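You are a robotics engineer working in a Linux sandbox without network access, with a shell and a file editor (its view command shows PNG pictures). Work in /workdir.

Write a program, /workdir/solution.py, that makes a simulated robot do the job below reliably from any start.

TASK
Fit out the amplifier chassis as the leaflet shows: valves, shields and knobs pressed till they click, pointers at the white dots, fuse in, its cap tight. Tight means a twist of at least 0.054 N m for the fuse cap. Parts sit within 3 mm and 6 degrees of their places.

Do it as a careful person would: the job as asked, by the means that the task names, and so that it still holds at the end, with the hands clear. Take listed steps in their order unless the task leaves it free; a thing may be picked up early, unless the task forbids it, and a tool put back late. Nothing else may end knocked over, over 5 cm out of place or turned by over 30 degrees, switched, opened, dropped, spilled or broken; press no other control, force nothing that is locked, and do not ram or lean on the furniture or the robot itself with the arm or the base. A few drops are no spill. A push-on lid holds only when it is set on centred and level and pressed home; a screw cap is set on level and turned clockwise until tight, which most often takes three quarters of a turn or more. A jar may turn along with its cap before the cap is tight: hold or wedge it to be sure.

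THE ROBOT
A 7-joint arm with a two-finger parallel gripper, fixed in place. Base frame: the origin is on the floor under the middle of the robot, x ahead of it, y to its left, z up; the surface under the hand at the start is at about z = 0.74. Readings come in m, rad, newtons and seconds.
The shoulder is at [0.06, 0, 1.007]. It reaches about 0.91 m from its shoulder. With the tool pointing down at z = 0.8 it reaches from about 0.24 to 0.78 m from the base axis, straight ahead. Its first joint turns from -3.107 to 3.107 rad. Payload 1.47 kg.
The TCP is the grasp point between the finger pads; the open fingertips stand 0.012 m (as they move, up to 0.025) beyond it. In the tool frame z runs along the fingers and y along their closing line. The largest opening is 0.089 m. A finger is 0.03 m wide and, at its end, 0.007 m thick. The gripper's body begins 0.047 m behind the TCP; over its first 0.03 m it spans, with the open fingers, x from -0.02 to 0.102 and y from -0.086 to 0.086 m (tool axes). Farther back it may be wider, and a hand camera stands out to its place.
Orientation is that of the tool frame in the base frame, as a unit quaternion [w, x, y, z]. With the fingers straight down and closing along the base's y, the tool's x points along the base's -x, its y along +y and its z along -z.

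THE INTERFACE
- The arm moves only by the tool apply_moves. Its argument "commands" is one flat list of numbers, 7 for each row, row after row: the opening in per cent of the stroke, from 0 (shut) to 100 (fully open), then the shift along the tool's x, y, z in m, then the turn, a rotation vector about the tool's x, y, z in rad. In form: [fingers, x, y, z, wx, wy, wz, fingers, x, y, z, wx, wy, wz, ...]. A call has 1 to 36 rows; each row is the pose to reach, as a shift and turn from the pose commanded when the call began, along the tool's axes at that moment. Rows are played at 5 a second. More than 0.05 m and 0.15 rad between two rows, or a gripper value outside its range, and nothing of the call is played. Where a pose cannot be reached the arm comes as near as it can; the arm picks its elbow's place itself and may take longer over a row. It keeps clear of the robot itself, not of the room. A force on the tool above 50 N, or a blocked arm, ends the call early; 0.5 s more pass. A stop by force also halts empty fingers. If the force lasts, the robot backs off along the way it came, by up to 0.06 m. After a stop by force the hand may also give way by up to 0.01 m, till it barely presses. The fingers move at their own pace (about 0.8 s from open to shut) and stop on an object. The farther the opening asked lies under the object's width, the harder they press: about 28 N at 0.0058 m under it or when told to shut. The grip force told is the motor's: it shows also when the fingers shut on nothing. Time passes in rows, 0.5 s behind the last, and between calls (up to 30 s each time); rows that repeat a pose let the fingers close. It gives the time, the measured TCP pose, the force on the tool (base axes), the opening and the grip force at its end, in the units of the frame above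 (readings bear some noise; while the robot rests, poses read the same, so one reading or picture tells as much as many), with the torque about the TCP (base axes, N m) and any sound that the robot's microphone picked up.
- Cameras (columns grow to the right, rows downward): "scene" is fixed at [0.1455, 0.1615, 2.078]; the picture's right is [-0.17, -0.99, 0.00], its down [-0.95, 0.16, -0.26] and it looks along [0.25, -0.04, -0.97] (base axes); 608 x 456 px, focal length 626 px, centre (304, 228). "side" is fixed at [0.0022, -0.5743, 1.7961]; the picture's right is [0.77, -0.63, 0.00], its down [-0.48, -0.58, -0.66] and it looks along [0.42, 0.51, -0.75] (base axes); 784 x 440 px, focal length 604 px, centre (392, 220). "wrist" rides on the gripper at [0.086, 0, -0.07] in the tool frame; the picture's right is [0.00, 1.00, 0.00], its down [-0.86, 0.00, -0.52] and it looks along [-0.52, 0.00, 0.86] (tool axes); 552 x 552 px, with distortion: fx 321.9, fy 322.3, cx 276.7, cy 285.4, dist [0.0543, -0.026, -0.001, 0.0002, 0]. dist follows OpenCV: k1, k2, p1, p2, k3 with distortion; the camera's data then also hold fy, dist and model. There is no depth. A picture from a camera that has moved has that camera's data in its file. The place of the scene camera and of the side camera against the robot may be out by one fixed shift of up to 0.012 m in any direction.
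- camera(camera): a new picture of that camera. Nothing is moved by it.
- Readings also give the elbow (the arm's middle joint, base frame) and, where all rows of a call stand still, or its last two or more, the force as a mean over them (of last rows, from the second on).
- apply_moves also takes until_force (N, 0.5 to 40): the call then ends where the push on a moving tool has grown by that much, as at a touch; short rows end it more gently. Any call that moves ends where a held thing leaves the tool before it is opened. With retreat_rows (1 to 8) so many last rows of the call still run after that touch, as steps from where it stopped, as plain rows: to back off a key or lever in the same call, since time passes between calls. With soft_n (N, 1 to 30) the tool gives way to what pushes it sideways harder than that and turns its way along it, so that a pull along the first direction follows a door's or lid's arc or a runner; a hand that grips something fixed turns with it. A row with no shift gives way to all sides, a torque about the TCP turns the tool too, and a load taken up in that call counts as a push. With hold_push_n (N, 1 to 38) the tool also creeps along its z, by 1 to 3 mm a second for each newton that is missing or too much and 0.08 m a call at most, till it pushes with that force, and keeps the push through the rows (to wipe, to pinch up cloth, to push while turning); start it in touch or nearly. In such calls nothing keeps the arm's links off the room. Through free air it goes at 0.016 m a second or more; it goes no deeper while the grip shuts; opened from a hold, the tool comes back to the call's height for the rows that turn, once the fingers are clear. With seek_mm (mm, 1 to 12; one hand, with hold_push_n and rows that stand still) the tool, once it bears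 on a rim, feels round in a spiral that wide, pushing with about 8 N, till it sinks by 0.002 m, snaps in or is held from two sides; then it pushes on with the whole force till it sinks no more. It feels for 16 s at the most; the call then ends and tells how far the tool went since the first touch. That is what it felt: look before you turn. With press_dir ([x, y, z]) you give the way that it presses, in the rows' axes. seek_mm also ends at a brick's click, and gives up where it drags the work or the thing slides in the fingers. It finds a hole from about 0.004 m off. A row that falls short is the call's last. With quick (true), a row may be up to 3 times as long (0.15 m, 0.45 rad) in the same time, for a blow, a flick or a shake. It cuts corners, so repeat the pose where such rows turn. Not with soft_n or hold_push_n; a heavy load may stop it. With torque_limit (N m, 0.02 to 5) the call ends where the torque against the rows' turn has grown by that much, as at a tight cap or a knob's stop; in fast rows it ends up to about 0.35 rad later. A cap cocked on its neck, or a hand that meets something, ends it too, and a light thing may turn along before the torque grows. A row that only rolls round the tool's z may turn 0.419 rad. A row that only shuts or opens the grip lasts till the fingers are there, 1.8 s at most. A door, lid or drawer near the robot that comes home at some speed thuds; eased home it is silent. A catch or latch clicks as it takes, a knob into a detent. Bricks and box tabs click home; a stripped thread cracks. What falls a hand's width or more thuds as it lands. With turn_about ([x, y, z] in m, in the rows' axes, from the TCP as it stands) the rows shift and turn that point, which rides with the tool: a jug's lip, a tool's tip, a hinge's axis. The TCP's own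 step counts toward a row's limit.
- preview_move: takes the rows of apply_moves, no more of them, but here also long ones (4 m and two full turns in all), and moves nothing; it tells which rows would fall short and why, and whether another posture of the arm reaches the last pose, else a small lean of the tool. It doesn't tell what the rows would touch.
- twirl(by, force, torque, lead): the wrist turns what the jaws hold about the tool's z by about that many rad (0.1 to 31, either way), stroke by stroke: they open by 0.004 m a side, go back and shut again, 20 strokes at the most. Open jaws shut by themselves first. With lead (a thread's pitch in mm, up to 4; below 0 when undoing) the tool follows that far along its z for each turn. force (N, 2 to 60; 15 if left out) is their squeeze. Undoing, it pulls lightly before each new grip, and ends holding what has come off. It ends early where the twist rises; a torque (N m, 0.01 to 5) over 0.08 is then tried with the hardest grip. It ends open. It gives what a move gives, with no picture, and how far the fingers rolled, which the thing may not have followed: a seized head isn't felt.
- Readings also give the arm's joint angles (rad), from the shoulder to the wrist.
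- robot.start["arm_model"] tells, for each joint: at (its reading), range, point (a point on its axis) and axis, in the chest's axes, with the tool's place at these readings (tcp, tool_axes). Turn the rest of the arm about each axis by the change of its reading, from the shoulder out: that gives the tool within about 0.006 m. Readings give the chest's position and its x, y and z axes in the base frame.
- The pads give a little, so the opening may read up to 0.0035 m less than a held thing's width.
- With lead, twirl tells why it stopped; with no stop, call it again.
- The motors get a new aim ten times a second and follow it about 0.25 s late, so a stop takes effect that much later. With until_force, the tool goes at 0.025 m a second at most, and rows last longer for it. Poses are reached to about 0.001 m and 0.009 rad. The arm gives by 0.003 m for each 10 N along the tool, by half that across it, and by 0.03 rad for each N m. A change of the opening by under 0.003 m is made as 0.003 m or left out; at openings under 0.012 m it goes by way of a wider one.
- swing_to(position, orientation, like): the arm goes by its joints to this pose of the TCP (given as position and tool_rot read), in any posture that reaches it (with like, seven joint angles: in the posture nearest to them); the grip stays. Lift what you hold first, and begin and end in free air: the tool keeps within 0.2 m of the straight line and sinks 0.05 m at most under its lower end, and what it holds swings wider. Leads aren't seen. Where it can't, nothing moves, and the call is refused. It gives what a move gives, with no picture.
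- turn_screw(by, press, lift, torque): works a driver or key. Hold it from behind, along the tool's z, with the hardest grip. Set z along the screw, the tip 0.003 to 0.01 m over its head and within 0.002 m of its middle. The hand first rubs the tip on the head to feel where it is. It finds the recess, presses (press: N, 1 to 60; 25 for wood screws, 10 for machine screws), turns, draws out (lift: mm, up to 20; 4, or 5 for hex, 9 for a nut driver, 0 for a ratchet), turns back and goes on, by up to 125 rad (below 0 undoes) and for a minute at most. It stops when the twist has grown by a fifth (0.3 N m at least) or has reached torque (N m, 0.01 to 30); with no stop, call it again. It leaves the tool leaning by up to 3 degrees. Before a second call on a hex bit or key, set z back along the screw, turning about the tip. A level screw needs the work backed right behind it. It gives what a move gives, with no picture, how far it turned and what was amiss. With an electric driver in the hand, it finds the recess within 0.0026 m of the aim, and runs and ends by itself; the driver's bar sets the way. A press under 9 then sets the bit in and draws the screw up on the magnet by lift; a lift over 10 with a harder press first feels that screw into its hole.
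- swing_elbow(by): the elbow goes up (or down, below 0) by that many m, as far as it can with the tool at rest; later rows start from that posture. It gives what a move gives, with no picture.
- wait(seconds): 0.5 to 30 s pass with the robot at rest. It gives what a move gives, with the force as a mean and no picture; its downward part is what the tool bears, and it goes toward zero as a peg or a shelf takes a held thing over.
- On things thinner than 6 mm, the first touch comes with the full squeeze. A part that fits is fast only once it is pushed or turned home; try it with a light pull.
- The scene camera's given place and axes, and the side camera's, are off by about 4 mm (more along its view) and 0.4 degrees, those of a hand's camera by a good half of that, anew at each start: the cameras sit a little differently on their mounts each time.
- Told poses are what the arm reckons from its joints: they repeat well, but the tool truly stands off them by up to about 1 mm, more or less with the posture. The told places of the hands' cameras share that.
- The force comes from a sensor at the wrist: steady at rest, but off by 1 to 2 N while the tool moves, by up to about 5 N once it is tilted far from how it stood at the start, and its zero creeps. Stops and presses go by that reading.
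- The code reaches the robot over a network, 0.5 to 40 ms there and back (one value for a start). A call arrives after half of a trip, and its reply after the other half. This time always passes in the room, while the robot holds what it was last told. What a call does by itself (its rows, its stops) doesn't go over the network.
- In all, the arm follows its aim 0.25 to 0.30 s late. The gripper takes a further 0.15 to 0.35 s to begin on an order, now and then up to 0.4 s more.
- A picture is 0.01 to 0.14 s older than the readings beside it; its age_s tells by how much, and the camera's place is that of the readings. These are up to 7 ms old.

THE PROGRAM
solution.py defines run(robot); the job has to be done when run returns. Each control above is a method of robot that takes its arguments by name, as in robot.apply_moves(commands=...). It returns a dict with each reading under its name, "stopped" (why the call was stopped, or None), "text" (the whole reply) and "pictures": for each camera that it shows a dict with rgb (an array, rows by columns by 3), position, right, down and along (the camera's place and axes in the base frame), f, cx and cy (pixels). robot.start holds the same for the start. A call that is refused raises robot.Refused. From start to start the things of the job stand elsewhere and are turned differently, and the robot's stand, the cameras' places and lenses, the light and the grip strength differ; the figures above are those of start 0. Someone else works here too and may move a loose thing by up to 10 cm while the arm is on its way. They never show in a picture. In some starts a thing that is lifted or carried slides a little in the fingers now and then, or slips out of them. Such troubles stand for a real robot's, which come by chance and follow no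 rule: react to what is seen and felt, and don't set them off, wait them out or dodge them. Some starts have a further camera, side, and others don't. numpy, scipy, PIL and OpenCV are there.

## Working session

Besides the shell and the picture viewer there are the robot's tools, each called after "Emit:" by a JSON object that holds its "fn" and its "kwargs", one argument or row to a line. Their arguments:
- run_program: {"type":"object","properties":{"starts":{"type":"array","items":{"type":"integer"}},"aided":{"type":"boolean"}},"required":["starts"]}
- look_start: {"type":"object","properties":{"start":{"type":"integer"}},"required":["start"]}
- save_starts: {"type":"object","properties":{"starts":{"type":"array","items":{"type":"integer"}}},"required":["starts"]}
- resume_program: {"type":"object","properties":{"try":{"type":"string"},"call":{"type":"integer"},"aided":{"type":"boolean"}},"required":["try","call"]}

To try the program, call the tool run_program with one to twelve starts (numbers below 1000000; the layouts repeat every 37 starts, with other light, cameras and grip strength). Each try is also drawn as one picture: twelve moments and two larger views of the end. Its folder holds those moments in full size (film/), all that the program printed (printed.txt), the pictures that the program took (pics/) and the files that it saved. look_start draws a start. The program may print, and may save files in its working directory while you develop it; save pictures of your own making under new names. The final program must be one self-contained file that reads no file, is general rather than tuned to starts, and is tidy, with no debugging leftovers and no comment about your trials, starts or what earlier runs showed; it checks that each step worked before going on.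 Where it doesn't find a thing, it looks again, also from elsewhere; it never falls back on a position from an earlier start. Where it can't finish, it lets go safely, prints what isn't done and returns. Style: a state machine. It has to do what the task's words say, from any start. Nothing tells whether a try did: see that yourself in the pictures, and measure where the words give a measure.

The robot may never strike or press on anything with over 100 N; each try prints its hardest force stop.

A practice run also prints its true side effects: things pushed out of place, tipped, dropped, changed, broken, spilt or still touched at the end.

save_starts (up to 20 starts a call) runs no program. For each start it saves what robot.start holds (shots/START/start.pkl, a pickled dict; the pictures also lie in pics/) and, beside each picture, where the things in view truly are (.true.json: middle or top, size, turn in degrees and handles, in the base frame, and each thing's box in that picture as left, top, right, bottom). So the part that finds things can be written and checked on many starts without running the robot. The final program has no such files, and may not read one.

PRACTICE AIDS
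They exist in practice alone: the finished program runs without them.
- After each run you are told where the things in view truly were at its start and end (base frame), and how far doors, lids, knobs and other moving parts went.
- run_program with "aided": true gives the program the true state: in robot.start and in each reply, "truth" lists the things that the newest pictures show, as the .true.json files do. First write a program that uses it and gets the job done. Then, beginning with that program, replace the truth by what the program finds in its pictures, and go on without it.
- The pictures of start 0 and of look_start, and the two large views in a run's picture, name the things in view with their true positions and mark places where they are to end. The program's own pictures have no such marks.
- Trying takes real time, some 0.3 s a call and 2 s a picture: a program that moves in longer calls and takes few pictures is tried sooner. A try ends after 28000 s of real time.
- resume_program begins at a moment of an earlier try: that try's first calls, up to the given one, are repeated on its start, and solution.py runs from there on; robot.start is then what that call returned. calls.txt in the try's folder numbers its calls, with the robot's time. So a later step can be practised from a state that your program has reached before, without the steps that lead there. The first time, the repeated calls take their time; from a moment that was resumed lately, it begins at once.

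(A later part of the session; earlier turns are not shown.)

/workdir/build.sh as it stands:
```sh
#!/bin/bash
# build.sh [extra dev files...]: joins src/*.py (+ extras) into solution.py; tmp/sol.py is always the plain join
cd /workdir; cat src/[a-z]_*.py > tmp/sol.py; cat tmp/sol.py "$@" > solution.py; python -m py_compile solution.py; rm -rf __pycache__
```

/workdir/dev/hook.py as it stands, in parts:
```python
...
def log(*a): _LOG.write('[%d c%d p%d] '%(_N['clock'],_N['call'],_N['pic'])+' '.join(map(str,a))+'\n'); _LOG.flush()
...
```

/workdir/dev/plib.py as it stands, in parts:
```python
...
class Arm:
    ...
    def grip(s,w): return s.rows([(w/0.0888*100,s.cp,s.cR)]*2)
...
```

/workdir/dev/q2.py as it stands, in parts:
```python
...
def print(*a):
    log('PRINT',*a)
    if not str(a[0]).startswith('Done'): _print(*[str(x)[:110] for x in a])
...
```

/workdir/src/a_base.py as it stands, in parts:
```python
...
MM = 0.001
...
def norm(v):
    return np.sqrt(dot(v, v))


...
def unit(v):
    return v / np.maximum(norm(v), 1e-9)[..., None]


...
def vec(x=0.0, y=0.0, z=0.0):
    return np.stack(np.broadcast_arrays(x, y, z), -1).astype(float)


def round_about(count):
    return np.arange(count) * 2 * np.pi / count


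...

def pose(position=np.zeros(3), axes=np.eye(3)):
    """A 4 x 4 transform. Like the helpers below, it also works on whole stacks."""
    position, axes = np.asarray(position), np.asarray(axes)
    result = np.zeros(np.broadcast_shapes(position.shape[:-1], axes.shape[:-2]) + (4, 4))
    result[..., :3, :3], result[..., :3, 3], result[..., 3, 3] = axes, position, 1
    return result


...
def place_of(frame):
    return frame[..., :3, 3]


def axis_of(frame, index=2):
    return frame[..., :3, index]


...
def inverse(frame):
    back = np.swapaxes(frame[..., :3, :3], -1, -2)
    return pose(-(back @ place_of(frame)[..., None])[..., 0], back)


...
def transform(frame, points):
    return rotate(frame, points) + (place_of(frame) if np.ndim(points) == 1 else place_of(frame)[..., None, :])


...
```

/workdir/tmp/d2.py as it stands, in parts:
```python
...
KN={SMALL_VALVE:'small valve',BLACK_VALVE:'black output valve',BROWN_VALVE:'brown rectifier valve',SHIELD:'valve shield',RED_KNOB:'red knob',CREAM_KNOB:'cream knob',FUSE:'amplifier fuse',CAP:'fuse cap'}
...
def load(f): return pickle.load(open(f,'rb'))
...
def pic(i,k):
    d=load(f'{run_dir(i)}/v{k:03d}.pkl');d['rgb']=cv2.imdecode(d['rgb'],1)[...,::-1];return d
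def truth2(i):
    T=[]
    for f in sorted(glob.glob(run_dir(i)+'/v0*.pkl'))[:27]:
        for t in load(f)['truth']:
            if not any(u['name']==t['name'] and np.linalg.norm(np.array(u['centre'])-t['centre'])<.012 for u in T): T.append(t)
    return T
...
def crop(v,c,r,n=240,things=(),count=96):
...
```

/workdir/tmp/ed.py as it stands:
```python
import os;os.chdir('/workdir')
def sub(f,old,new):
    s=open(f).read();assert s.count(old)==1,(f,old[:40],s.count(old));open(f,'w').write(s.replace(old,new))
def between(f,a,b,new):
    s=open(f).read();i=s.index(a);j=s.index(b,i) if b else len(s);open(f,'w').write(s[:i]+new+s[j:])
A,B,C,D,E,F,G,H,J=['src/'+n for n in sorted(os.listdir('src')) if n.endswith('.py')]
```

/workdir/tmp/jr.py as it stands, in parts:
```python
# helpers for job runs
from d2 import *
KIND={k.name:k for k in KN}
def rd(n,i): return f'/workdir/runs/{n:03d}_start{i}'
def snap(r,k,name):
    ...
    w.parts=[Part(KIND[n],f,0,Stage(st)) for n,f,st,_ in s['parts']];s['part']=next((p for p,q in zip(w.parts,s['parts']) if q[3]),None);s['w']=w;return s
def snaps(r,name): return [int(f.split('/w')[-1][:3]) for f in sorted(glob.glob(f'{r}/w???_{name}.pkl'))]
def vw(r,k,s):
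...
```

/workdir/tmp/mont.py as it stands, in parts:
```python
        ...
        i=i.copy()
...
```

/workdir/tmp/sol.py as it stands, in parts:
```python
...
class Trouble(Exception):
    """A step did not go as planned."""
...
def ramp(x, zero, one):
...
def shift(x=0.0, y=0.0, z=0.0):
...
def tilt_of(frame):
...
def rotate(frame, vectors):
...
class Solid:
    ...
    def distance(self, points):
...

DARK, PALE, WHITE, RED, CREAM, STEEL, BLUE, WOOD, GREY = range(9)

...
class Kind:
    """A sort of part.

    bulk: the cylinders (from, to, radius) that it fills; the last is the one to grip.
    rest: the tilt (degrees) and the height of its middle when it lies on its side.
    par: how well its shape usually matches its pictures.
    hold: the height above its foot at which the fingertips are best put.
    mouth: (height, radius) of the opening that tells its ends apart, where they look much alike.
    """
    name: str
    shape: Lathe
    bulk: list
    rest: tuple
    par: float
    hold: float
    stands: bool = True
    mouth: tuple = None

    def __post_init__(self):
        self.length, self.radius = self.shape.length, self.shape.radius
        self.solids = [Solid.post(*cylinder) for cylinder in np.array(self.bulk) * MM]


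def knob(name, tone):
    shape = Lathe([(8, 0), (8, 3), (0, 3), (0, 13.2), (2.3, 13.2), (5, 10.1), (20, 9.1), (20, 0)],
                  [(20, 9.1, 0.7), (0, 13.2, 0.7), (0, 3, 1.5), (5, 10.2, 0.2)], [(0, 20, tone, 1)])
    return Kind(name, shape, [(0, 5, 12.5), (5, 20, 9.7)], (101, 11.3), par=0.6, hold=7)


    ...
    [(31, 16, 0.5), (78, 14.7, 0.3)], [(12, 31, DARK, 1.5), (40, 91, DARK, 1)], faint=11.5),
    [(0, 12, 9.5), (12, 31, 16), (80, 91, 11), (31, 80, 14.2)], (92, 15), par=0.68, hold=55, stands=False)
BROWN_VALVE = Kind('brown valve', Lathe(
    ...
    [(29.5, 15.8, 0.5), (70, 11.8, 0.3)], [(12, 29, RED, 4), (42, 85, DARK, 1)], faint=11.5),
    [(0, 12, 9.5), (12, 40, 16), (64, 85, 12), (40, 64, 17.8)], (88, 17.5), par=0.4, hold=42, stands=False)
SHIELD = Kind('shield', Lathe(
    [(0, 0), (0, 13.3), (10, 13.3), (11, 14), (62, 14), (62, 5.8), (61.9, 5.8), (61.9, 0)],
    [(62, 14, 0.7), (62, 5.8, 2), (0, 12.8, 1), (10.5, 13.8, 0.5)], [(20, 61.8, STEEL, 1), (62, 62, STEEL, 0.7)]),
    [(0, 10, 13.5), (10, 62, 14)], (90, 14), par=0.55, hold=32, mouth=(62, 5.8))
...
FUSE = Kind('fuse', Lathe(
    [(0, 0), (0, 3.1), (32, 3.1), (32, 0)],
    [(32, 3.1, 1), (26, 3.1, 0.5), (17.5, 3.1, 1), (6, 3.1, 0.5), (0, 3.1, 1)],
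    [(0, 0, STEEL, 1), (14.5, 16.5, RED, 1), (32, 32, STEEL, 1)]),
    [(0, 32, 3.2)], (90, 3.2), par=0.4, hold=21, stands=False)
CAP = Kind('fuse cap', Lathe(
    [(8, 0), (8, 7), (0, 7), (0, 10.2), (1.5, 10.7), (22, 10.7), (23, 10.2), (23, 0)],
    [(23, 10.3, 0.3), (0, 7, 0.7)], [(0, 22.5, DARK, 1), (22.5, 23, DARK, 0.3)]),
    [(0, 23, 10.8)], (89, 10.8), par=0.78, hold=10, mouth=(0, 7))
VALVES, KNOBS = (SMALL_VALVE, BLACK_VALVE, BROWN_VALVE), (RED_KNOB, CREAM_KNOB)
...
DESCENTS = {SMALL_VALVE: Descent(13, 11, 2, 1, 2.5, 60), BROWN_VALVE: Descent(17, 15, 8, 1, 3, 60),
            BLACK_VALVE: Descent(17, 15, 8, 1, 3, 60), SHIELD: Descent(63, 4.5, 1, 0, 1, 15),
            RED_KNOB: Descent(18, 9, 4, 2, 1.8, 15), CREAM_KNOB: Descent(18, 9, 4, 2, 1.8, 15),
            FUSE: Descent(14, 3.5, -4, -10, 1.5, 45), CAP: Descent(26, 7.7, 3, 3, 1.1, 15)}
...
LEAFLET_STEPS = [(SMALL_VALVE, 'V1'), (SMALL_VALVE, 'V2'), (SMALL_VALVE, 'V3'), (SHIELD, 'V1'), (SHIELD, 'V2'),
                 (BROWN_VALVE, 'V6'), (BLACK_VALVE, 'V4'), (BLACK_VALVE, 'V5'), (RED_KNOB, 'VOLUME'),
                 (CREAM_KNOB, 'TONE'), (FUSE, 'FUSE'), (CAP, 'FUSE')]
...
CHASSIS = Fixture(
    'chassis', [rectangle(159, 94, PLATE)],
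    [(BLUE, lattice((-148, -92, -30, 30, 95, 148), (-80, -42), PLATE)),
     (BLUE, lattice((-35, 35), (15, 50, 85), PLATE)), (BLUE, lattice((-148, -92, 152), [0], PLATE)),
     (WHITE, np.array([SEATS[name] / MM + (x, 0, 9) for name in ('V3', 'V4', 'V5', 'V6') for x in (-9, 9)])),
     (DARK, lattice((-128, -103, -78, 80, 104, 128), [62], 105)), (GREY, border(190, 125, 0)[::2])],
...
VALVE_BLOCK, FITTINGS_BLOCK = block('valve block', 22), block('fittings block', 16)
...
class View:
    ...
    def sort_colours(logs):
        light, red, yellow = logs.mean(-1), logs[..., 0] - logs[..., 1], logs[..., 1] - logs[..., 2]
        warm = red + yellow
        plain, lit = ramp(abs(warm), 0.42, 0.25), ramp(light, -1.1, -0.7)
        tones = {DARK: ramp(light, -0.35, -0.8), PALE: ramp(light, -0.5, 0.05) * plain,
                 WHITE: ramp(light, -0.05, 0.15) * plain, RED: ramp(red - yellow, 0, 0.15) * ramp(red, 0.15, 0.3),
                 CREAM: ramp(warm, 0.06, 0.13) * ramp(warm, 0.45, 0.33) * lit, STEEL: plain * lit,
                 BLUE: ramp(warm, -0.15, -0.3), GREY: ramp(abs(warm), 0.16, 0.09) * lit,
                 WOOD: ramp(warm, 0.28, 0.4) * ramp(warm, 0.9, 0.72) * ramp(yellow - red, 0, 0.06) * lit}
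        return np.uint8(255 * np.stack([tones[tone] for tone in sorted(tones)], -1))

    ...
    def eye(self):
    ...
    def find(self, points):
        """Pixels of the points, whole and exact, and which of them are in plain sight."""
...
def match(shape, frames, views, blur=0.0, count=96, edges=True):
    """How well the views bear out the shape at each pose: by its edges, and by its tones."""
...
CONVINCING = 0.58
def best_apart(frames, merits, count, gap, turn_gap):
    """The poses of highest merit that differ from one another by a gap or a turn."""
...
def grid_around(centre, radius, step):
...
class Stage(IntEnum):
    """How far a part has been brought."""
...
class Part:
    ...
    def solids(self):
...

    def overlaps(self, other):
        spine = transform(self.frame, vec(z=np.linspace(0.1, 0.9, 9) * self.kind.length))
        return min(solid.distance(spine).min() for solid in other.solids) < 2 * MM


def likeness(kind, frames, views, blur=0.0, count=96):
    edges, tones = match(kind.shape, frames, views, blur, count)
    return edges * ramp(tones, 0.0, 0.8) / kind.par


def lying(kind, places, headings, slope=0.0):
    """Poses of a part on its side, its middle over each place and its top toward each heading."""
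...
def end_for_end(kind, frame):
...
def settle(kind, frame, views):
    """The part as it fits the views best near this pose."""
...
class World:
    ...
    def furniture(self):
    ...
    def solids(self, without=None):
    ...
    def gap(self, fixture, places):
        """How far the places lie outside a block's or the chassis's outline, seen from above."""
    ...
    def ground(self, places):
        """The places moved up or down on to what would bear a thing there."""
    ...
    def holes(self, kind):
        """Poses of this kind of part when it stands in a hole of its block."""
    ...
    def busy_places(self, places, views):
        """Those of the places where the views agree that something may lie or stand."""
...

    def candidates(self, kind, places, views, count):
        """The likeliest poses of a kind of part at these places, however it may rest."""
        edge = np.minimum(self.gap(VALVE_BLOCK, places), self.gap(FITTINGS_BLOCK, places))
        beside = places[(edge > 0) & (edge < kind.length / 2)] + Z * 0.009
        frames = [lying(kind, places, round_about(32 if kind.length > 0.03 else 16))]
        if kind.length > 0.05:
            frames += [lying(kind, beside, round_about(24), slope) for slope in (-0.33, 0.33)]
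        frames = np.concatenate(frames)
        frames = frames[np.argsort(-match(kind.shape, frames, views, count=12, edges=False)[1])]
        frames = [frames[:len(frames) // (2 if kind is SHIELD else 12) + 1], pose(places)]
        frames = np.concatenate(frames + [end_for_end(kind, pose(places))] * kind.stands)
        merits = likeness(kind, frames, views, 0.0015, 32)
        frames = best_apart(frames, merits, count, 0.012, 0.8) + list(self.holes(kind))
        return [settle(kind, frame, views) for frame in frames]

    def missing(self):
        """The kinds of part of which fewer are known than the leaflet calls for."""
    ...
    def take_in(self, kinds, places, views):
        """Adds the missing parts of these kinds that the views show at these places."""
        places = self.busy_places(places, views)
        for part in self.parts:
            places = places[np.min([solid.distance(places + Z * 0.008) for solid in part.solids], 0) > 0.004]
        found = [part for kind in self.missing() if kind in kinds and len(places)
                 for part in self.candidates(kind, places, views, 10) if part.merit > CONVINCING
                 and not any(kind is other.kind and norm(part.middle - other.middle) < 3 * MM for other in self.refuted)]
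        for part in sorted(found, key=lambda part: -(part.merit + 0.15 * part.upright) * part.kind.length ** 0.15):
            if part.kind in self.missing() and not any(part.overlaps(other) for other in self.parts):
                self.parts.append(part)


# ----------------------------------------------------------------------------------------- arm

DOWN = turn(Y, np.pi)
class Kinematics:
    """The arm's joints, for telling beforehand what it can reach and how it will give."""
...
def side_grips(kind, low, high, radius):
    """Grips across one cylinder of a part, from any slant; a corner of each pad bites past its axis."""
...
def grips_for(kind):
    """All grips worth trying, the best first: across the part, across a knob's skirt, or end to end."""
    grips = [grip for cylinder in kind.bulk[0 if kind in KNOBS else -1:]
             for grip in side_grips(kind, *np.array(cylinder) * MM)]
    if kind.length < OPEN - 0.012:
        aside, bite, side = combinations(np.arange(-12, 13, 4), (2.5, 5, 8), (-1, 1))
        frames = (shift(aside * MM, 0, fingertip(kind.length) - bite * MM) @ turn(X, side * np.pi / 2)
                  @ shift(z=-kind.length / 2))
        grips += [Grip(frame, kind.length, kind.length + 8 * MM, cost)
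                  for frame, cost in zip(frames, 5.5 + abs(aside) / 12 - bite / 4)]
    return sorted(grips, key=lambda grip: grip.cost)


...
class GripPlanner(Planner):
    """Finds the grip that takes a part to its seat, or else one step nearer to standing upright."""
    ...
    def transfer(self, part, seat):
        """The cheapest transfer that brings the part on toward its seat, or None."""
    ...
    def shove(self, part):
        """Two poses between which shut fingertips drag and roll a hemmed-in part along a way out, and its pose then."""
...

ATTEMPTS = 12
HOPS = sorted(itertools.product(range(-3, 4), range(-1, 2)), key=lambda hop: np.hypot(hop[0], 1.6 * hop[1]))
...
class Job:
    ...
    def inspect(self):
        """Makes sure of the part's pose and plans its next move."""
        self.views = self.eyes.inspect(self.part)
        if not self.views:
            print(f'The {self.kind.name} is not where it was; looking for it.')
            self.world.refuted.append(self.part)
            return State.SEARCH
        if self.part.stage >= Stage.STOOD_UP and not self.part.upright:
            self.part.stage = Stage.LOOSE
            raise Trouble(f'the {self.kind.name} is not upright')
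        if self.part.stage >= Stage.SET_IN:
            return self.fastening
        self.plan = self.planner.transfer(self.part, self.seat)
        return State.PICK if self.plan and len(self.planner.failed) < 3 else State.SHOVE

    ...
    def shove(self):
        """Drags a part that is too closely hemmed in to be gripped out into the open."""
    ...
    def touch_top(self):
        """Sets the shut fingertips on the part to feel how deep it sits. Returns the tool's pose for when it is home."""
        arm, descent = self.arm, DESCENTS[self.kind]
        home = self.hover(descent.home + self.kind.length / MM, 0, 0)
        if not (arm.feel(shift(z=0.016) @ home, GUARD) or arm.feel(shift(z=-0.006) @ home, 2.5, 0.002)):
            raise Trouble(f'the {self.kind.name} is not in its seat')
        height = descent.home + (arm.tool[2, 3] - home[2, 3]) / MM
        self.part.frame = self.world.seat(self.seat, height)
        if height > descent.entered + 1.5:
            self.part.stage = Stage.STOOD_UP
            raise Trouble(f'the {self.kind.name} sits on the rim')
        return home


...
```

```bash
cd /workdir; cd tmp; cat k12.py; cat d2.py | head -40
```

```text
from jr import *
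def solve(pl,p,seat,tag):
    w=pl.world;iB=inverse(w.fixtures[VALVE_BLOCK]);s=tag;t0=time.time()
    for n in range(7):
        t=pl.transfer(p,seat)
        if t: s+=' -> %s w%.0f c%.1f'%(t.goal.stage.name,t.grip.width*1000,t.cost);break
        try: a,b,f=pl.shove(p)
        except Trouble: s+=' NONE';break
        s+=' shove%s l%.0f c%.0f'%((rotate(iB,place_of(f)-place_of(p.frame))[:2]*1000).round().astype(int),np.degrees(np.pi-tilt_of(a)),pl.strain(a[None],[0],w.solids(p))[0]);p.frame=f
    return s+' %.0fs'%(time.time()-t0)
if __name__=='__main__':
  for n,i in ((15,1),(15,31),(15,27),(14,20),(14,24)):
    r=rd(n,i);k=snaps(r,'shove')[0];s=snap(r,k,'shove');p=s['part'];w=s['w']
    for q in w.parts:
        if q.stage==5: q.stage=Stage.HOME
    print(levelled(p.frame)[2,:3],solve(GripPlanner(Kinematics(load(f'../shots/{i}/start.pkl')),w),p,'V2' if p.kind is SMALL_VALVE else 'V5',str(i)),flush=True)
from sol import *
import time,sys,pickle,glob
from mont import mont
np.set_printoptions(precision=2,suppress=True,linewidth=220)
S2=[1,2,4,13,14,17,20,21,22,24,25,31,33]
KN={SMALL_VALVE:'small valve',BLACK_VALVE:'black output valve',BROWN_VALVE:'brown rectifier valve',SHIELD:'valve shield',RED_KNOB:'red knob',CREAM_KNOB:'cream knob',FUSE:'amplifier fuse',CAP:'fuse cap'}
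FX={'chassis':CHASSIS,'valve block':VALVE_BLOCK,'fittings block':FITTINGS_BLOCK,'leaflet':LEAFLET}
def load(f): return pickle.load(open(f,'rb'))
def run_dir(i): return i if isinstance(i,str) else f'/workdir/runs/{"010" if i==4 else "011"}_start{i}'
def pic(i,k):
    d=load(f'{run_dir(i)}/v{k:03d}.pkl');d['rgb']=cv2.imdecode(d['rgb'],1)[...,::-1];return d
def truth2(i):
    T=[]
    for f in sorted(glob.glob(run_dir(i)+'/v0*.pkl'))[:27]:
        for t in load(f)['truth']:
            if not any(u['name']==t['name'] and np.linalg.norm(np.array(u['centre'])-t['centre'])<.012 for u in T): T.append(t)
    return T
def mk(d,grey,mount=np.eye(4)):
    tool=d['tool'] if 'tool' in d else pose(d['p'],d['R'])
    v=View(d,grey,mount,[s.at(tool) for s in hand_solids(d.get('width',d.get('w')))]);v.rgb=d['rgb'];v.tool=tool;return v
def err(f,t): return np.r_[(place_of(f)[:2]-t['centre'][:2])*1000,place_of(f)[2]*1000-740,np.degrees(wrap(np.arctan2(f[1,0],f[0,0])-np.radians(t['yaw'])))]
def crop(v,c,r,n=240,things=(),count=96):
    uv=v.project(np.array(c,float))[0];h=r*v.focal[0]/dot(c-v.eye,axis_of(v.camera));sc=n/(2*h)
    im=cv2.warpAffine(np.ascontiguousarray(v.rgb[...,::-1]),np.array([[sc,0,n/2-sc*uv[0]],[0,sc,n/2-sc*uv[1]]]),(n,n),flags=cv2.INTER_CUBIC)
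    for shape,frame in things:
        p=shape.marks(frame[None],v.eye,count)[0][0];px,_,ok=v.find(p)
        for a,o in zip((px-uv)*sc+n/2,ok):
            if abs(a).max()<3000: cv2.circle(im,tuple(np.int32(np.round(a))),1,(0,255,0) if o else (0,0,255),-1)
    return im
```

```bash
cd /workdir/tmp; cat > e6.py <<'E'
# offline: plans the whole job's transfers for the non-upright parts
from jr import *
from multiprocessing import Pool
def job(r):
    n=int(r.split('start')[1]);s=snap(r,snaps(r,'choose')[0],'choose');w=s['w'];P=GripPlanner(Kinematics(load('../shots/%d/start.pkl'%n)),w);out='%d:'%n;t0=time.time()
    for kind,seat in LEAFLET_STEPS:
        ps=[p for p in w.parts if p.kind is kind and p.stage<Stage.HOME]
        if not ps: continue
        p=max(ps,key=lambda p:(p.upright,-norm(p.middle)))
        if not p.upright:
            out+=' |'+kind.name[:3]
            for _ in range(7):
                t=P.transfer(p,seat)
                if not t:
                    try: p.frame=P.shove(p)[2];out+=' sh';continue
                    except Trouble: out+=' NONE';break
                out+=' %s%.0f'%(t.goal.stage.name[:2],t.cost);p.frame,p.stage=t.put@t.grip.frame,t.goal.stage
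                if p.stage is Stage.SET_IN: break
        p.frame,p.stage=w.seat(seat,DESCENTS[kind].home),Stage.HOME
    return out+' %.0fs'%(time.time()-t0)
if __name__=='__main__':
    R={int(r.split('start')[1]):r for r in sorted(glob.glob('../runs/01[45678]_start*')) if snaps(r,'choose') and int(r.split('start')[1])<37}
    for o in Pool(2).imap(job,[R[k] for k in sorted(R) if len(sys.argv)<2 or str(k) in sys.argv]): print(o,flush=True)
E
OMP_NUM_THREADS=1 OPENBLAS_NUM_THREADS=1 nohup python e6.py > e6.txt 2>&1 &
cd /workdir; for s in 10 12 15; do echo == $s; awk '/FORCED DROP fuse$/{f=1} f' runs/017_start$s/log.txt | grep -v "furn\|choose\|looking for it\|recover\|settle" | cut -c1-150 | head -14; done
```

```text
== 10
[1527 c845 p201] PRINT insert: FORCED DROP fuse
[1545 c854 p205] search  (3s)
[1556 c860 p207] inspect true-est [   2.2 -183.   -67.6] tilt 90/0 yaw -73.0/0.0 (1s)
[1589 c879 p215] search  (5s)
[1599 c885 p217] inspect true-est [  58.7 -204.4  -67.6] tilt 90/0 yaw -73.0/0.0 (1s)
[1838 c1009 p269] search  (29s)
[1995 c1100 p311] survey table 739.8 sma98 sma106 sma84 shi109 shi99 bla117 bla108 cre87 bro134 red131 fus93 fus62 (35s)
[2003 c1104 p313] inspect true-est [ 150.2 -306.7  -55. ] tilt 90/90 yaw -73.0/133.7 (1s)
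[2125 c1169 p340] search  (16s)
[2133 c1174 p342] inspect true-est [  59.1 -128.4  -55. ] tilt 90/90 yaw -73.0/-42.3 (1s)
[2382 c1296 p390] search  (28s)
[2485 c1362 p420] survey table 739.7 sma98 sma106 sma84 shi109 shi99 bla117 bla108 cre87 bro134 red131 fus93 fus64 (28s)
[2499 c1367 p422] inspect true-est [0.2 0.6 0.1] tilt 90/90 yaw -73.0/-162.6 (1s)
[2629 c1433 p450] search  (17s)
== 12
[1238 c696 p129] PRINT insert: FORCED DROP fuse
[1251 c704 p132] search  (2s)
[1263 c710 p134]   seen n2 0.54 mouth 0.00
[1263 c710 p134] inspect true-est [-23.3 131.3  -7.2] tilt 115/0 yaw -41.0/0.0 (4s)
[1263 c710 p134] PRINT shove: no way to get at the fuse
[1278 c717 p136]   seen n2 0.53 mouth 0.00
[1278 c717 p136] inspect true-est [-22.8 129.7  -7.2] tilt 115/0 yaw -41.0/0.0 (4s)
[1278 c717 p136] PRINT shove: no way to get at the fuse
[1397 c786 p168] survey table 740.3 bla113 sma102 bla83 shi110 cre97 sma114 sma114 shi76 bro61 red98 fus112 fus59 (27s)
[1408 c791 p170]   seen n2 0.77 mouth 0.00
[1408 c791 p170] inspect true-est [-99.5  91.5  -7.3] tilt 115/0 yaw -41.0/0.0 -> SET_IN lean 0 slant 0 w 6 cost 12.0 (5s)
[1418 c794 p171] last_look true-est [-99.5  91.5  -7.3] tilt 115/0 yaw -41.0/0.0 (0s)
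[1424 c798 p171] PRINT pick: the fingers did not get a proper hold of the fuse
[1434 c804 p173]   seen n2 0.74 mouth 0.00
== 15
[942 c560 p97] PRINT insert: FORCED DROP fuse
[953 c570 p101] search  (3s)
[958 c574 p103]   seen n2 0.77 mouth 0.00
[958 c574 p103] inspect true-est [27.9 79.6 -0.2] tilt 0/0 yaw -49.0/0.0 (4s)
[958 c574 p103] PRINT shove: no way to get at the fuse
[976 c581 p105]   seen n2 0.55 mouth 0.00
[976 c581 p105] inspect true-est [26.6 80.5 -0.2] tilt 0/0 yaw -49.0/0.0 (4s)
[976 c581 p105] PRINT shove: no way to get at the fuse
[1121 c662 p141] survey table 740.3 bla120 bla116 sma109 sma100 sma104 shi99 shi99 cre83 bro122 red123 fus100 fus59 (31s)
[1128 c666 p143] inspect true-est [-34.8  45.6  12.5] tilt 0/90 yaw -49.0/36.7 (1s)
[1148 c676 p147] search  (2s)
[1157 c681 p149]   seen n2 0.79 mouth 0.00
[1157 c681 p149] inspect true-est [ 33.3 118.3  54.7] tilt 0/0 yaw -49.0/0.0 -> SET_IN lean 0 slant 0 w 6 cost 4.0 (3s)
[1168 c684 p150] last_look at [320.73 250.68 756.28] t0 (0s)
```

```bash
cd /workdir/tmp; rm -f a.png; cat > e7.py <<'E'
from jr import *
t=[]
for i,k in ((10,422),(12,134),(12,170),(15,103),(15,149),(10,313),(41,188),(41,177),(41,167)):
    r=rd(17,i);s=snap(r,k,'inspect');p=s['part'];V=[vw(r,j,s) for j in (k-1,k)]
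    print(i,k,p.kind.name,transform(inverse(s['w'].fixtures[CHASSIS]),p.middle)*1000,[np.ravel(match(p.kind.shape,p.frame[None],[v])) for v in V])
    t.append(np.vstack([crop(v,p.middle,.03,170,[(p.kind.shape,p.frame)],24) for v in V]))
cv2.imwrite('a.png',np.hstack(t))
E
python e7.py; grep -h -A1 "seen n" ../runs/01[68]*/log.txt | grep -B1 "w 6 " | grep -o "seen n. [0-9.]*" | tr '\n' ' '
```

```text
10 422 fuse [180.1  -89.76   3.2 ] [array([0.36, 0.33]), array([0.37, 0.2 ])]
12 134 fuse [146.06  64.75  70.83] [array([0.37, 0.91]), array([0.02, 0.86])]
12 170 fuse [59.74 62.3  71.  ] [array([0.18, 0.7 ]), array([0.44, 1.  ])]
15 103 fuse [144.78  57.93  70.66] [array([0.62, 0.99]), array([0.11, 0.14])]
15 149 fuse [173.88  84.3   16.  ] [array([0.3, 1. ]), array([0.33, 0.91])]
10 313 fuse [-131.89   50.36   58.2 ] [array([0.06, 0.15]), array([0., 0.])]
41 188 fuse cap [116.7  -60.19  65.78] [array([0.2, 0.8]), array([0.17, 0.75])]
41 177 fuse cap [-67.35  66.4   66.48] [array([0.1, 0.5]), array([0., 0.])]
41 167 fuse cap [-77.     3.65  65.78] [array([0.09, 0.69]), array([-0.12,  0.54])]
seen n2 1.34 seen n2 1.34 seen n2 1.36 seen n2 1.30 seen n2 1.26 seen n2 1.24 seen n2 1.45 seen n2 1.31 seen n2 1.29 seen n2 1.19 seen n2 1.26 seen n2 1.24 seen n2 1.26 seen n2 1.09 
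```

View /workdir/tmp/a.png

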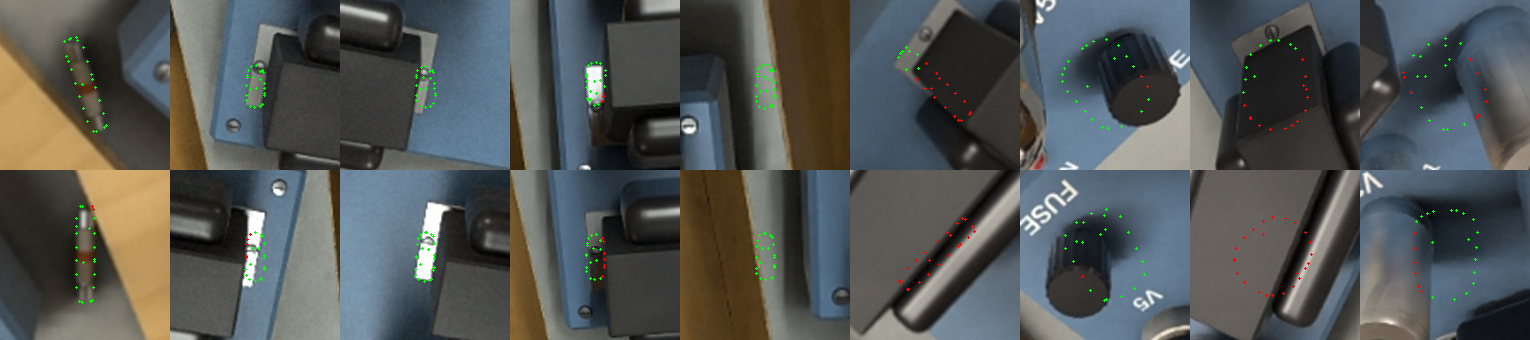

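```bash
cd /workdir/tmp; rm -f a.png; cat e6.txt; awk '/FORCED DROP brown/{f=1} f' ../runs/017_start18/log.txt | grep -v "furn\|choose\|looking for it\|recover\|settle\|seen n" | cut -c1-130 | head -16; cat > e7.py <<'E'
from jr import *
t=[]
ks=snaps(rd(17,18),'inspect')
for i,k in ((45,snaps(rd(17,45),'inspect')[-1]),(18,ks[-10]),(18,ks[-8]),(18,ks[-5]),(18,ks[-1])):
    r=rd(17,i);s=snap(r,k,'inspect');p=s['part'];V=[vw(r,j,s) for j in (k-1,k)];iC=inverse(s['w'].fixtures[CHASSIS])
    print(i,k,p.kind.name,transform(iC,p.middle)*1000,axis_of(iC@p.frame))
    t.append(crop(V[1],p.middle,.1,300,[(p.kind.shape,p.frame)],48))
cv2.imwrite('a.png',np.hstack(t))
E
python e7.py
```

```text
1: |sma LA18 SE6 |sma sh LA13 SE5 |cre LA17 ST13 SE1 31s
3: |shi LA12 ST6 SE1 19s
[659 c349 p64] PRINT insert: FORCED DROP brown valve
[676 c358 p68] search  (3s)
[687 c363 p70] inspect true-est [ 1.7 -1.5 -0.2] tilt 87/88 yaw -114.0/142.5 (2s)
[706 c370 p70] shove  (1s)
[720 c380 p74] search  (3s)
[734 c386 p76] inspect true-est [ 1.5 -0.4 -0.2] tilt 87/88 yaw -114.0/143.0 (2s)
[749 c392 p76] shove  (1s)
[762 c402 p80] search  (2s)
[775 c408 p82] inspect true-est [ 1.9 -0.3 -0.2] tilt 87/88 yaw -112.0/144.6 (2s)
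[790 c414 p82] shove  (1s)
[804 c424 p86] search  (2s)
[817 c430 p88] inspect true-est [ 1.5 -0.5 -0.2] tilt 87/88 yaw -112.0/144.1 (2s)
[837 c437 p88] shove  (1s)
[857 c448 p92] search  (2s)
[869 c453 p94] inspect true-est [ 1.  -1.4 -0.2] tilt 87/88 yaw -117.0/139.3 (2s)
[888 c460 p94] shove  (1s)
45 170 red knob [82.91 21.51 65.  ] [ 0. -0. -1.]
18 70 brown valve [-30.61   5.52  72.33] [ 0.06 -1.    0.03]
18 82 brown valve [-30.1    8.36  72.33] [ 0.1  -0.99  0.03]
18 100 brown valve [-29.52  -0.07  72.33] [ 0.03 -1.    0.03]
18 124 brown valve [-29.3    7.18  72.33] [ 0.06 -1.    0.03]
```

View /workdir/tmp/a.png

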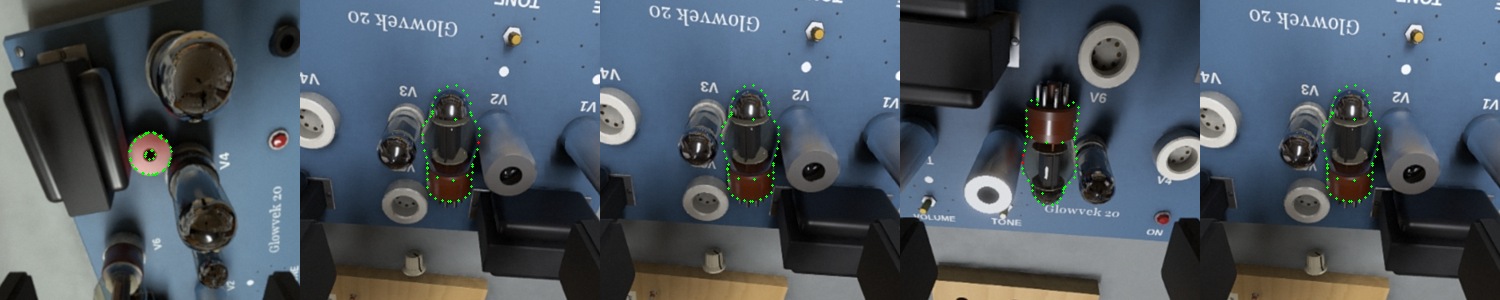

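```bash
cd /workdir/tmp; cat > e8.py <<'E'
from jr import *
r=rd(17,10);s=snap(r,422,'inspect');p=s['part'];w=s['w']
n=0
for k in range(202,518):
    d=load(f'{r}/v{k:03d}.pkl')
    if d['cam']!='wrist' or norm(np.array(d['position'])-p.middle)>.3: continue
    v=vw(r,k,s);pts=transform(p.frame,vec(z=np.array([3,10,16,22,29])*MM));pts+=unit(v.eye-pts)*.003
    px,cells,seen=v.find(pts)
    if seen.all():
        L=(np.log(cv2.GaussianBlur(np.float32(v.rgb),(0,0),.9)+4)-s['grey'])[cells];n+=1
        if n<9: print(k,'%.2f'%norm(v.eye-p.middle),np.ravel(match(FUSE.shape,p.frame[None],[v])),'light',L.mean(1),'red',L[:,0]-L[:,1],'yel',L[:,1]-L[:,2])
# upright in block
for i in (22,23,30):
    r=rd(18,i)
    for k in snaps(r,'inspect'):
        s=snap(r,k,'inspect');p=s['part']
        if p.kind is FUSE:
            v=vw(r,k,s);pts=transform(p.frame,vec(z=np.array([3,13,16,22,29])*MM));pts+=unit((v.eye-pts)*(1,1,0))*.003
            L=(np.log(cv2.GaussianBlur(np.float32(v.rgb),(0,0),.9)+4)-s['grey'])[v.find(pts)[1]]
            print(i,np.ravel(match(FUSE.shape,p.frame[None],[v])),'light',L.mean(1),'red',L[:,0]-L[:,1],'yel',L[:,1]-L[:,2])
E
python e8.py; cat e6.txt
```

```text
204 0.28 [0.42 0.42] light [-0.43 -0.39 -0.98 -0.55 -0.5 ] red [0.05 0.09 0.58 0.14 0.09] yel [0.05 0.12 0.53 0.18 0.08]
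205 0.29 [0.26 0.44] light [-0.27 -0.37 -0.81 -0.51 -0.46] red [0.09 0.07 0.45 0.11 0.07] yel [0.05 0.1  0.38 0.14 0.05]
210 0.29 [0.37 0.45] light [ 0.12 -0.29 -0.94 -0.58 -0.69] red [0.02 0.06 0.58 0.11 0.09] yel [-0.03  0.09  0.58  0.14  0.08]
214 0.30 [0.43 0.12] light [ 0.2  -0.31 -1.05 -0.56 -0.42] red [0.02 0.08 0.66 0.11 0.07] yel [-0.04  0.1   0.76  0.13  0.03]
237 0.26 [0.34 0.19] light [ 0.01 -0.53 -1.19 -0.61 -0.59] red [0.11 0.08 0.65 0.11 0.12] yel [0.12 0.11 0.65 0.17 0.11]
251 0.27 [0.39 0.11] light [-0.73 -0.44 -1.17 -0.58 -0.62] red [0.11 0.11 0.67 0.14 0.13] yel [0.11 0.13 0.83 0.19 0.14]
299 0.29 [0.37 0.74] light [-0.57 -0.34 -0.78 -0.43 -0.64] red [0.09 0.12 0.41 0.11 0.1 ] yel [0.07 0.11 0.33 0.13 0.09]
302 0.30 [0.26 0.58] light [-0.2  -0.33 -0.91 -0.47 -0.58] red [0.04 0.09 0.5  0.1  0.1 ] yel [0.01 0.1  0.45 0.12 0.08]
22 [0.48 1.  ] light [-0.43 -0.67 -0.67 -0.19 -0.34] red [0.21 0.26 0.29 0.16 0.09] yel [0.31 0.3  0.32 0.19 0.11]
23 [0.5 1. ] light [-0.26 -0.42 -0.39 -0.03 -0.31] red [0.22 0.25 0.27 0.15 0.12] yel [0.38 0.27 0.27 0.17 0.14]
30 [0.4 1. ] light [-0.35 -0.61 -0.61 -0.26 -0.47] red [0.21 0.29 0.31 0.19 0.14] yel [0.27 0.27 0.29 0.21 0.17]
1: |sma LA18 SE6 |sma sh LA13 SE5 |cre LA17 ST13 SE1 31s
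3: |shi LA12 ST6 SE1 19s
5: |shi LA13 ST6 SE1 |shi LA14 ST7 SE1 |bla sh SE6 28s
7: |sma LA14 SE5 |bla sh SE6 |fus LA13 ST10 SE2 18s
9: |shi LA12 ST6 SE1 |bla sh SE12 12s
10: |sma LA13 SE5 5s
11: |sma LA23 SE5 |shi ST6 SE1 10s
12: |sma LA14 SE5 |sma LA15 SE5 |shi ST6 SE1 |bla SE4 15s
13: |sma LA14 SE5 |sma LA14 SE5 |bla LA14 SE3 |cre LA12 ST13 SE1 12s
```

```bash
cd /workdir/tmp; cp sol.py sol_old.py; cat > ed2.py <<'E'
from ed import *
sub(B,"DARK, PALE, WHITE, RED, CREAM, STEEL, BLUE, WOOD, GREY = range(9)","DARK, PALE, WHITE, RED, AMBER, CREAM, STEEL, BLUE, WOOD, GREY = range(10)")
sub(B,"(14.5, 16.5, RED, 1)","(14.5, 16.5, AMBER, 1)")
sub(C,"""                 CREAM: ramp(warm, 0.06""","""                 AMBER: ramp(red - yellow, -0.2, -0.05) * ramp(red, 0.25, 0.4),
                 CREAM: ramp(warm, 0.06""")
sub(B,"    bulk: the cylinders (from, to, radius) that it fills; the last is the one to grip.","    bulk: the cylinders (from, to, radius) that it fills, the lowest first and the best to grip last.")
sub(B,"    mouth: (height, radius)","    grips: how many of the last cylinders may be gripped.\n    mouth: (height, radius)")
sub(B,"    stands: bool = True\n","    grips: int = 1\n    stands: bool = True\n")
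sub(B,"par=0.6, hold=7)","par=0.6, hold=7, grips=2)")
sub(B,"[(0, 12, 9.5), (12, 31, 16), (80, 91, 11), (31, 80, 14.2)], (92, 15), par=0.68, hold=55,","[(0, 12, 9.5), (80, 91, 11), (12, 31, 16), (31, 80, 14.2)], (92, 15), par=0.68, hold=55, grips=2,")
sub(B,"[(0, 12, 9.5), (12, 40, 16), (64, 85, 12), (40, 64, 17.8)], (88, 17.5), par=0.4, hold=42,","[(0, 12, 9.5), (64, 85, 12), (12, 40, 16), (40, 64, 17.8)], (88, 17.5), par=0.4, hold=42, grips=2,")
sub(G,'''across the part, across a knob's skirt, or end to end."""
    grips = [grip for cylinder in kind.bulk[0 if kind in KNOBS else -1:]
             for grip in side_grips(kind, *np.array(cylinder) * MM)]''','''across the part, or end to end."""
    grips = [grip for cylinder in kind.bulk[-kind.grips:] for grip in side_grips(kind, *np.array(cylinder) * MM)]''')
between(D,"    def overlaps(self, other):","def likeness(",'''    def overlaps(self, solids):
        spine = transform(self.frame, vec(z=np.linspace(0.1, 0.9, 9) * self.kind.length))
        return any(solid.distance(spine).min() < 0.3 * self.kind.radius for solid in solids)


''')
sub(D,'''        frames = best_apart(frames, merits, count, 0.012, 0.8) + list(self.holes(kind))
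        return [settle(kind, frame, views) for frame in frames]
''','''        found = [settle(kind, frame, views) for frame in best_apart(frames, merits, 10, 0.012, 0.8)]
        found = [part for part in found if not part.overlaps(self.furniture())
                 and (kind.stands or not part.upright or part.merit > 1.4 * CONVINCING)]
        return found + [settle(kind, frame, views) for frame in self.holes(kind)] + self.fallen_in(kind, views)

    def fallen_in(self, kind, views):
        """The part as it would be if it had slipped into the seat that is to be filled next."""
        due, seat = LEAFLET_STEPS[sum(part.stage is Stage.HOME for part in self.parts)]
        if kind is not due:
            return []
        frames = self.seat(seat) @ shift(z=np.arange(DESCENTS[kind].home, DESCENTS[kind].clear, 1.5) * MM)
        return [replace(settle(kind, frames[likeness(kind, frames, views, MM).argmax()], views), stage=Stage.SET_IN)]
''')
sub(D,"def candidates(self, kind, places, views, count):","def candidates(self, kind, places, views):")
between(D,"        places = self.busy_places(places, views)\n",None,'''        places = self.busy_places(places, views)
        for solid in self.solids():
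            places = places[solid.distance(places + Z * 0.008) > 0.003]
        found = [part for kind in self.missing() if kind in kinds and len(places)
                 for part in self.candidates(kind, places, views) if part.merit > CONVINCING
                 and not any(kind is other.kind and norm(part.middle - other.middle) < 3 * MM for other in self.refuted)]
        for part in sorted(found, key=lambda part: -(part.merit + 0.15 * part.upright) * part.kind.length ** 0.15):
            crowded = part.stage is Stage.LOOSE and any(part.overlaps(other.solids) for other in self.parts)
            if part.kind in self.missing() and not crowded:
                self.parts.append(part)


''')
sub(J,"ATTEMPTS = 12","ATTEMPTS = 16")
sub(J,"""            raise Trouble(f'the {self.kind.name} is not in its seat')""","""            self.part.stage = Stage.LOOSE
            raise Trouble(f'the {self.kind.name} is not in its seat')""")
E
python ed2.py; cd ..; ./build.sh dev/hook.py dev/q2.py; cd tmp; cat > e9.py <<'E'
# offline: replays searches (groups of 4 views) with the current code
from jr import *
def go(n,i,k,name,groups,kind):
    r=rd(n,i);s=snap(r,k,name);w=s['w'];w.parts=[p for p in w.parts if p.kind is not kind or p.stage is Stage.HOME];s['part']=None
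    for a,b in groups:
        V=[vw(r,j,s) for j in range(a,b+1)]
        c=np.mean([v.eye+(d:=rotate(v.camera,vec(0,-.2,1)))*(.76-v.eye[2])/d[2] for v in V],0)
        T=[t for v in V for t in v.truth if t['name']==KN[kind]]
        places=w.busy_places(w.ground(grid_around(c,.15,.004)),V)
        for so in w.solids(): places=places[so.distance(places+Z*.008)>.003]
        F=sorted(w.candidates(kind,places,V),key=lambda p:-p.merit)[:4] if len(places) else []
        iC=inverse(w.fixtures[CHASSIS])
        print(i,a,'true at %.0f'%(norm(T[0]['centre']-c)*1000) if T else '',['%.2f %s t%.0f %s%s'%(p.merit,p.stage.name[0],np.degrees(tilt_of(p.frame)),(transform(iC,p.middle)*1000).round().astype(int),' TRUE' if T and norm(T[0]['centre']-p.middle)<.006 else '') for p in F if p.merit>.45],flush=True)
if __name__=='__main__':
    go(17,10,205,'search',[(202,205),(208,211),(212,215)]+[(k,k+3) for k in range(218,266,4)],FUSE)
    go(17,12,132,'search',[(130,132)],FUSE);go(17,15,101,'search',[(98,101),(144,147)],FUSE)
    go(17,41,130,'search',[(115,118),(119,122),(123,126),(127,130),(131,134),(143,144)],CAP)
E
python e9.py; cat e6.txt | tail -n +10
```

```text
10 202 true at 50 ['0.97 L t0 [61 50 70]', '0.86 L t90 [180 -89   3] TRUE', '0.84 L t90 [180 -89   3] TRUE', '0.50 L t90 [180 -89   3] TRUE']
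10 208 true at 165 []
10 212 true at 221 []
10 218 true at 185 []
10 222 true at 174 []
10 226 true at 234 []
10 230 true at 418 []
10 234 true at 71 ['0.87 L t90 [180 -89   3] TRUE', '0.85 L t90 [180 -89   3] TRUE', '0.83 L t90 [180 -89   3] TRUE']
10 238 true at 350 []
10 242 true at 242 []
10 246 true at 577 []
10 250 true at 180 []
10 254 true at 545 []
10 258 true at 334 []
10 262 true at 735 []
12 130 true at 52 ['0.61 S t0 [122 -65  61]']
15 98 true at 51 ['1.27 L t0 [144  58  71]']
15 144 true at 82 []
41 115 true at 52 ['0.92 S t0 [126 -64  71] TRUE']
41 119 true at 81 ['0.88 S t0 [126 -64  71] TRUE']
41 123 true at 178 ['0.66 S t0 [126 -64  71] TRUE']
41 127 true at 222 ['0.90 S t0 [126 -64  71] TRUE']
41 131 true at 309 []
41 143 true at 244 ['0.87 S t0 [126 -64  71] TRUE', '0.61 L t89 [-141    0   66]', '0.56 L t89 [-145    1   66]', '0.55 L t89 [-82  -1  66]']
14: |sma LA15 SE5 |sma LA12 SE5 |shi LA14 ST7 SE1 17s
15: |sma LA11 SE5 6s
16: |sma LA14 SE5 |sma LA16 SE5 |shi LA13 ST6 SE1 |bla LA11 SE3 20s
17: |sma LA20 SE5 |sma SE9 |shi LA11 ST6 SE1 |bla LA10 SE3 16s
18: |sma LA11 SE5 |shi LA10 ST6 SE1 |bla LA12 SE3 |cre LA11 ST13 SE1 30s
19: |sma SE8 |sma LA14 SE5 |shi ST9 SE1 |bla SE4 20s
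```

```bash
cd /workdir/tmp; cat > ed3.py <<'E'
from ed import *
sub(D,'''        beside = places[(edge > 0) & (edge < kind.length / 2)] + Z * 0.009
''','''        propped = places[(edge > 0) & (edge < kind.length / 2) | (self.gap(CHASSIS, places) < 0)]
''')
sub(D,'''        if kind.length > 0.05:
            frames += [lying(kind, beside, round_about(24), slope) for slope in (-0.33, 0.33)]''','''        if kind.length > 0.03:
            frames += [lying(kind, propped + Z * min(kind.length / 6, 0.009), round_about(24), slope)
                       for slope in (-0.33, 0.33)]''')
sub(D,'''        frames = [frames[:len(frames) // (2 if kind is SHIELD else 12) + 1], pose(places)]
        frames = np.concatenate(frames + [end_for_end(kind, pose(places))] * kind.stands)
''','''        frames = frames[:len(frames) // (2 if kind is SHIELD else 12) + 1]
        standing = pose(places[kind.stands | (self.gap(CHASSIS, places) > 0)])
        frames = np.concatenate([frames, standing] + [end_for_end(kind, standing)] * kind.stands)
''')
E
python ed3.py; cd ..; ./build.sh dev/hook.py dev/q2.py; cd tmp; python - <<'E'
from e9 import *
t=time.time();go(17,12,132,'search',[(130,132)],FUSE);go(17,15,101,'search',[(98,101)],FUSE);go(17,10,205,'search',[(202,205)],FUSE);print(time.time()-t)
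for i,k in((12,132),(15,101)):
    r=rd(17,i);s=snap(r,k,'search');T=[t for j in range(k-3,k+1) for t in pic(r,j)['truth'] if t['name']==KN[FUSE]][-1];print(transform(inverse(s['w'].fixtures[CHASSIS]),np.array(T['centre']))*1000,T['tilt'])
E
tail -n +16 e6.txt; ps aux | grep e6.py | head -3 | cut -c1-100
```

```text
12 130 true at 52 ['1.15 L t111 [110 -64  65] TRUE', '0.61 S t0 [122 -65  61]']
15 98 true at 51 []
10 202 true at 50 ['0.86 L t90 [180 -89   3] TRUE', '0.84 L t90 [180 -89   3] TRUE', '0.50 L t90 [180 -89   3] TRUE']
6.953571557998657
[110.32 -63.68  63.65] 115
[72.06 15.14 70.47] 0
20: |sma LA12 SE4 |shi LA10 ST5 SE1 |bla sh LA12 SE3 23s
21: |sma LA16 SE5 |shi LA10 ST6 SE1 |cre LA12 ST13 SE1 23s
```

```bash
cd /workdir/tmp; while pgrep -f e6.py >/dev/null; do sleep 3; done; tail -n +18 e6.txt; cat > e10.py <<'E'
# offline: replays the first inventory of job runs with the current code
from jr import *
from multiprocessing import Pool
def job(r):
    k=snaps(r,'survey')[0];s=snap(r,k,'survey');w=s['w'];old=w.parts;w.parts=[];s['part']=None;t0=time.time()
    if len(old)<12: return r[8:]+' skip'
    V=[vw(r,j,s) for j in range(10,min(k,26)+1) if load(f'{r}/v{j:03d}.pkl')['cam']=='wrist'];T=truth2(r)
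    for block,kinds,views in ((VALVE_BLOCK,VALVES,V[:6]),(FITTINGS_BLOCK,set(DESCENTS)-set(VALVES),V[-6:])):
        places=w.ground(grid_around(place_of(w.fixtures[block]),0.25,0.004))
        w.take_in(kinds,places[(w.gap(block,places)<0.12)&(w.gap(CHASSIS,places)>0)],views)
    bad=['%s %.2f'%(p.kind.name,p.merit) for p in w.parts if not any(t['name']==KN[p.kind] and norm(p.middle-t['centre'])<.006 for t in T)]
    return '%s n%d min %.2f %s %s %.0fs'%(r[8:],len(w.parts),min(p.merit for p in w.parts),bad,[k.name for k in w.missing()],time.time()-t0)
if __name__=='__main__':
    for o in Pool(2).imap(job,sorted(glob.glob('../runs/%s_start*'%sys.argv[1]))): print(o,flush=True)
E
OMP_NUM_THREADS=1 OPENBLAS_NUM_THREADS=1 timeout 450 python e10.py '01[568]'
```

```text
22: |sma SE8 |shi LA15 ST6 SE1 |bla SE3 14s
23: |shi LA13 ST6 SE1 |bla SE6 14s
24: |sma LA14 SE5 |sma LA18 SE5 |shi LA16 ST6 SE1 |bla sh SE8 27s
25: |sma SE7 |bla SE3 |cre LA13 ST13 SE1 |fus LA12 ST11 SE2 25s
26: |sma LA15 SE4 |sma LA15 SE5 9s
27: |sma sh sh LA14 SE5 |bla SE2 |cre LA10 ST13 SE1 34s
28: |sma LA16 SE5 |sma LA15 SE5 9s
29: |sma sh LA13 SE5 |sma LA12 SE4 |shi ST6 SE1 27s
30: |sma LA12 SE4 |shi LA11 ST6 SE1 |bla SE3 24s
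31: |sma LA16 SE5 |sma sh sh LA15 SE5 |shi LA15 ST6 SE1 |shi ST5 SE1 40s
35: |sma LA15 SE5 |cre LA14 ST14 SE1 15s
015_start1 n11 min 0.95 [] ['red knob'] 28s
015_start14 n10 min 0.85 [] ['red knob', 'cream knob'] 26s
015_start16 skip
015_start19 n10 min 0.88 [] ['red knob', 'cream knob'] 17s
015_start27 n10 min 0.80 [] ['red knob', 'fuse cap'] 17s
015_start31 n9 min 0.81 [] ['red knob', 'cream knob', 'fuse cap'] 17s
015_start35 n10 min 0.88 [] ['red knob', 'fuse cap'] 15s
016_start16 n10 min 0.86 [] ['red knob', 'cream knob'] 18s
016_start3 n10 min 0.99 [] ['red knob', 'cream knob'] 16s
016_start38 n11 min 0.91 [] ['red knob'] 17s
016_start5 n10 min 0.81 [] ['red knob', 'cream knob'] 16s
016_start64 n10 min 0.85 [] ['red knob', 'fuse cap'] 16s
016_start68 n9 min 0.77 [] ['red knob', 'cream knob', 'fuse cap'] 16s
016_start7 n10 min 0.85 [] ['red knob', 'cream knob'] 17s
018_start11 n9 min 0.98 [] ['red knob', 'cream knob', 'fuse cap'] 18s
018_start17 n10 min 0.89 [] ['red knob', 'cream knob'] 17s
018_start22 n10 min 0.82 [] ['red knob', 'cream knob'] 16s
018_start23 n9 min 0.77 [] ['red knob', 'cream knob', 'fuse cap'] 17s
018_start28 n10 min 0.94 [] ['red knob', 'cream knob'] 17s
018_start29 n9 min 0.91 [] ['red knob', 'cream knob', 'fuse cap'] 16s
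018_start30 n10 min 0.84 [] ['red knob', 'fuse cap'] 16s
```

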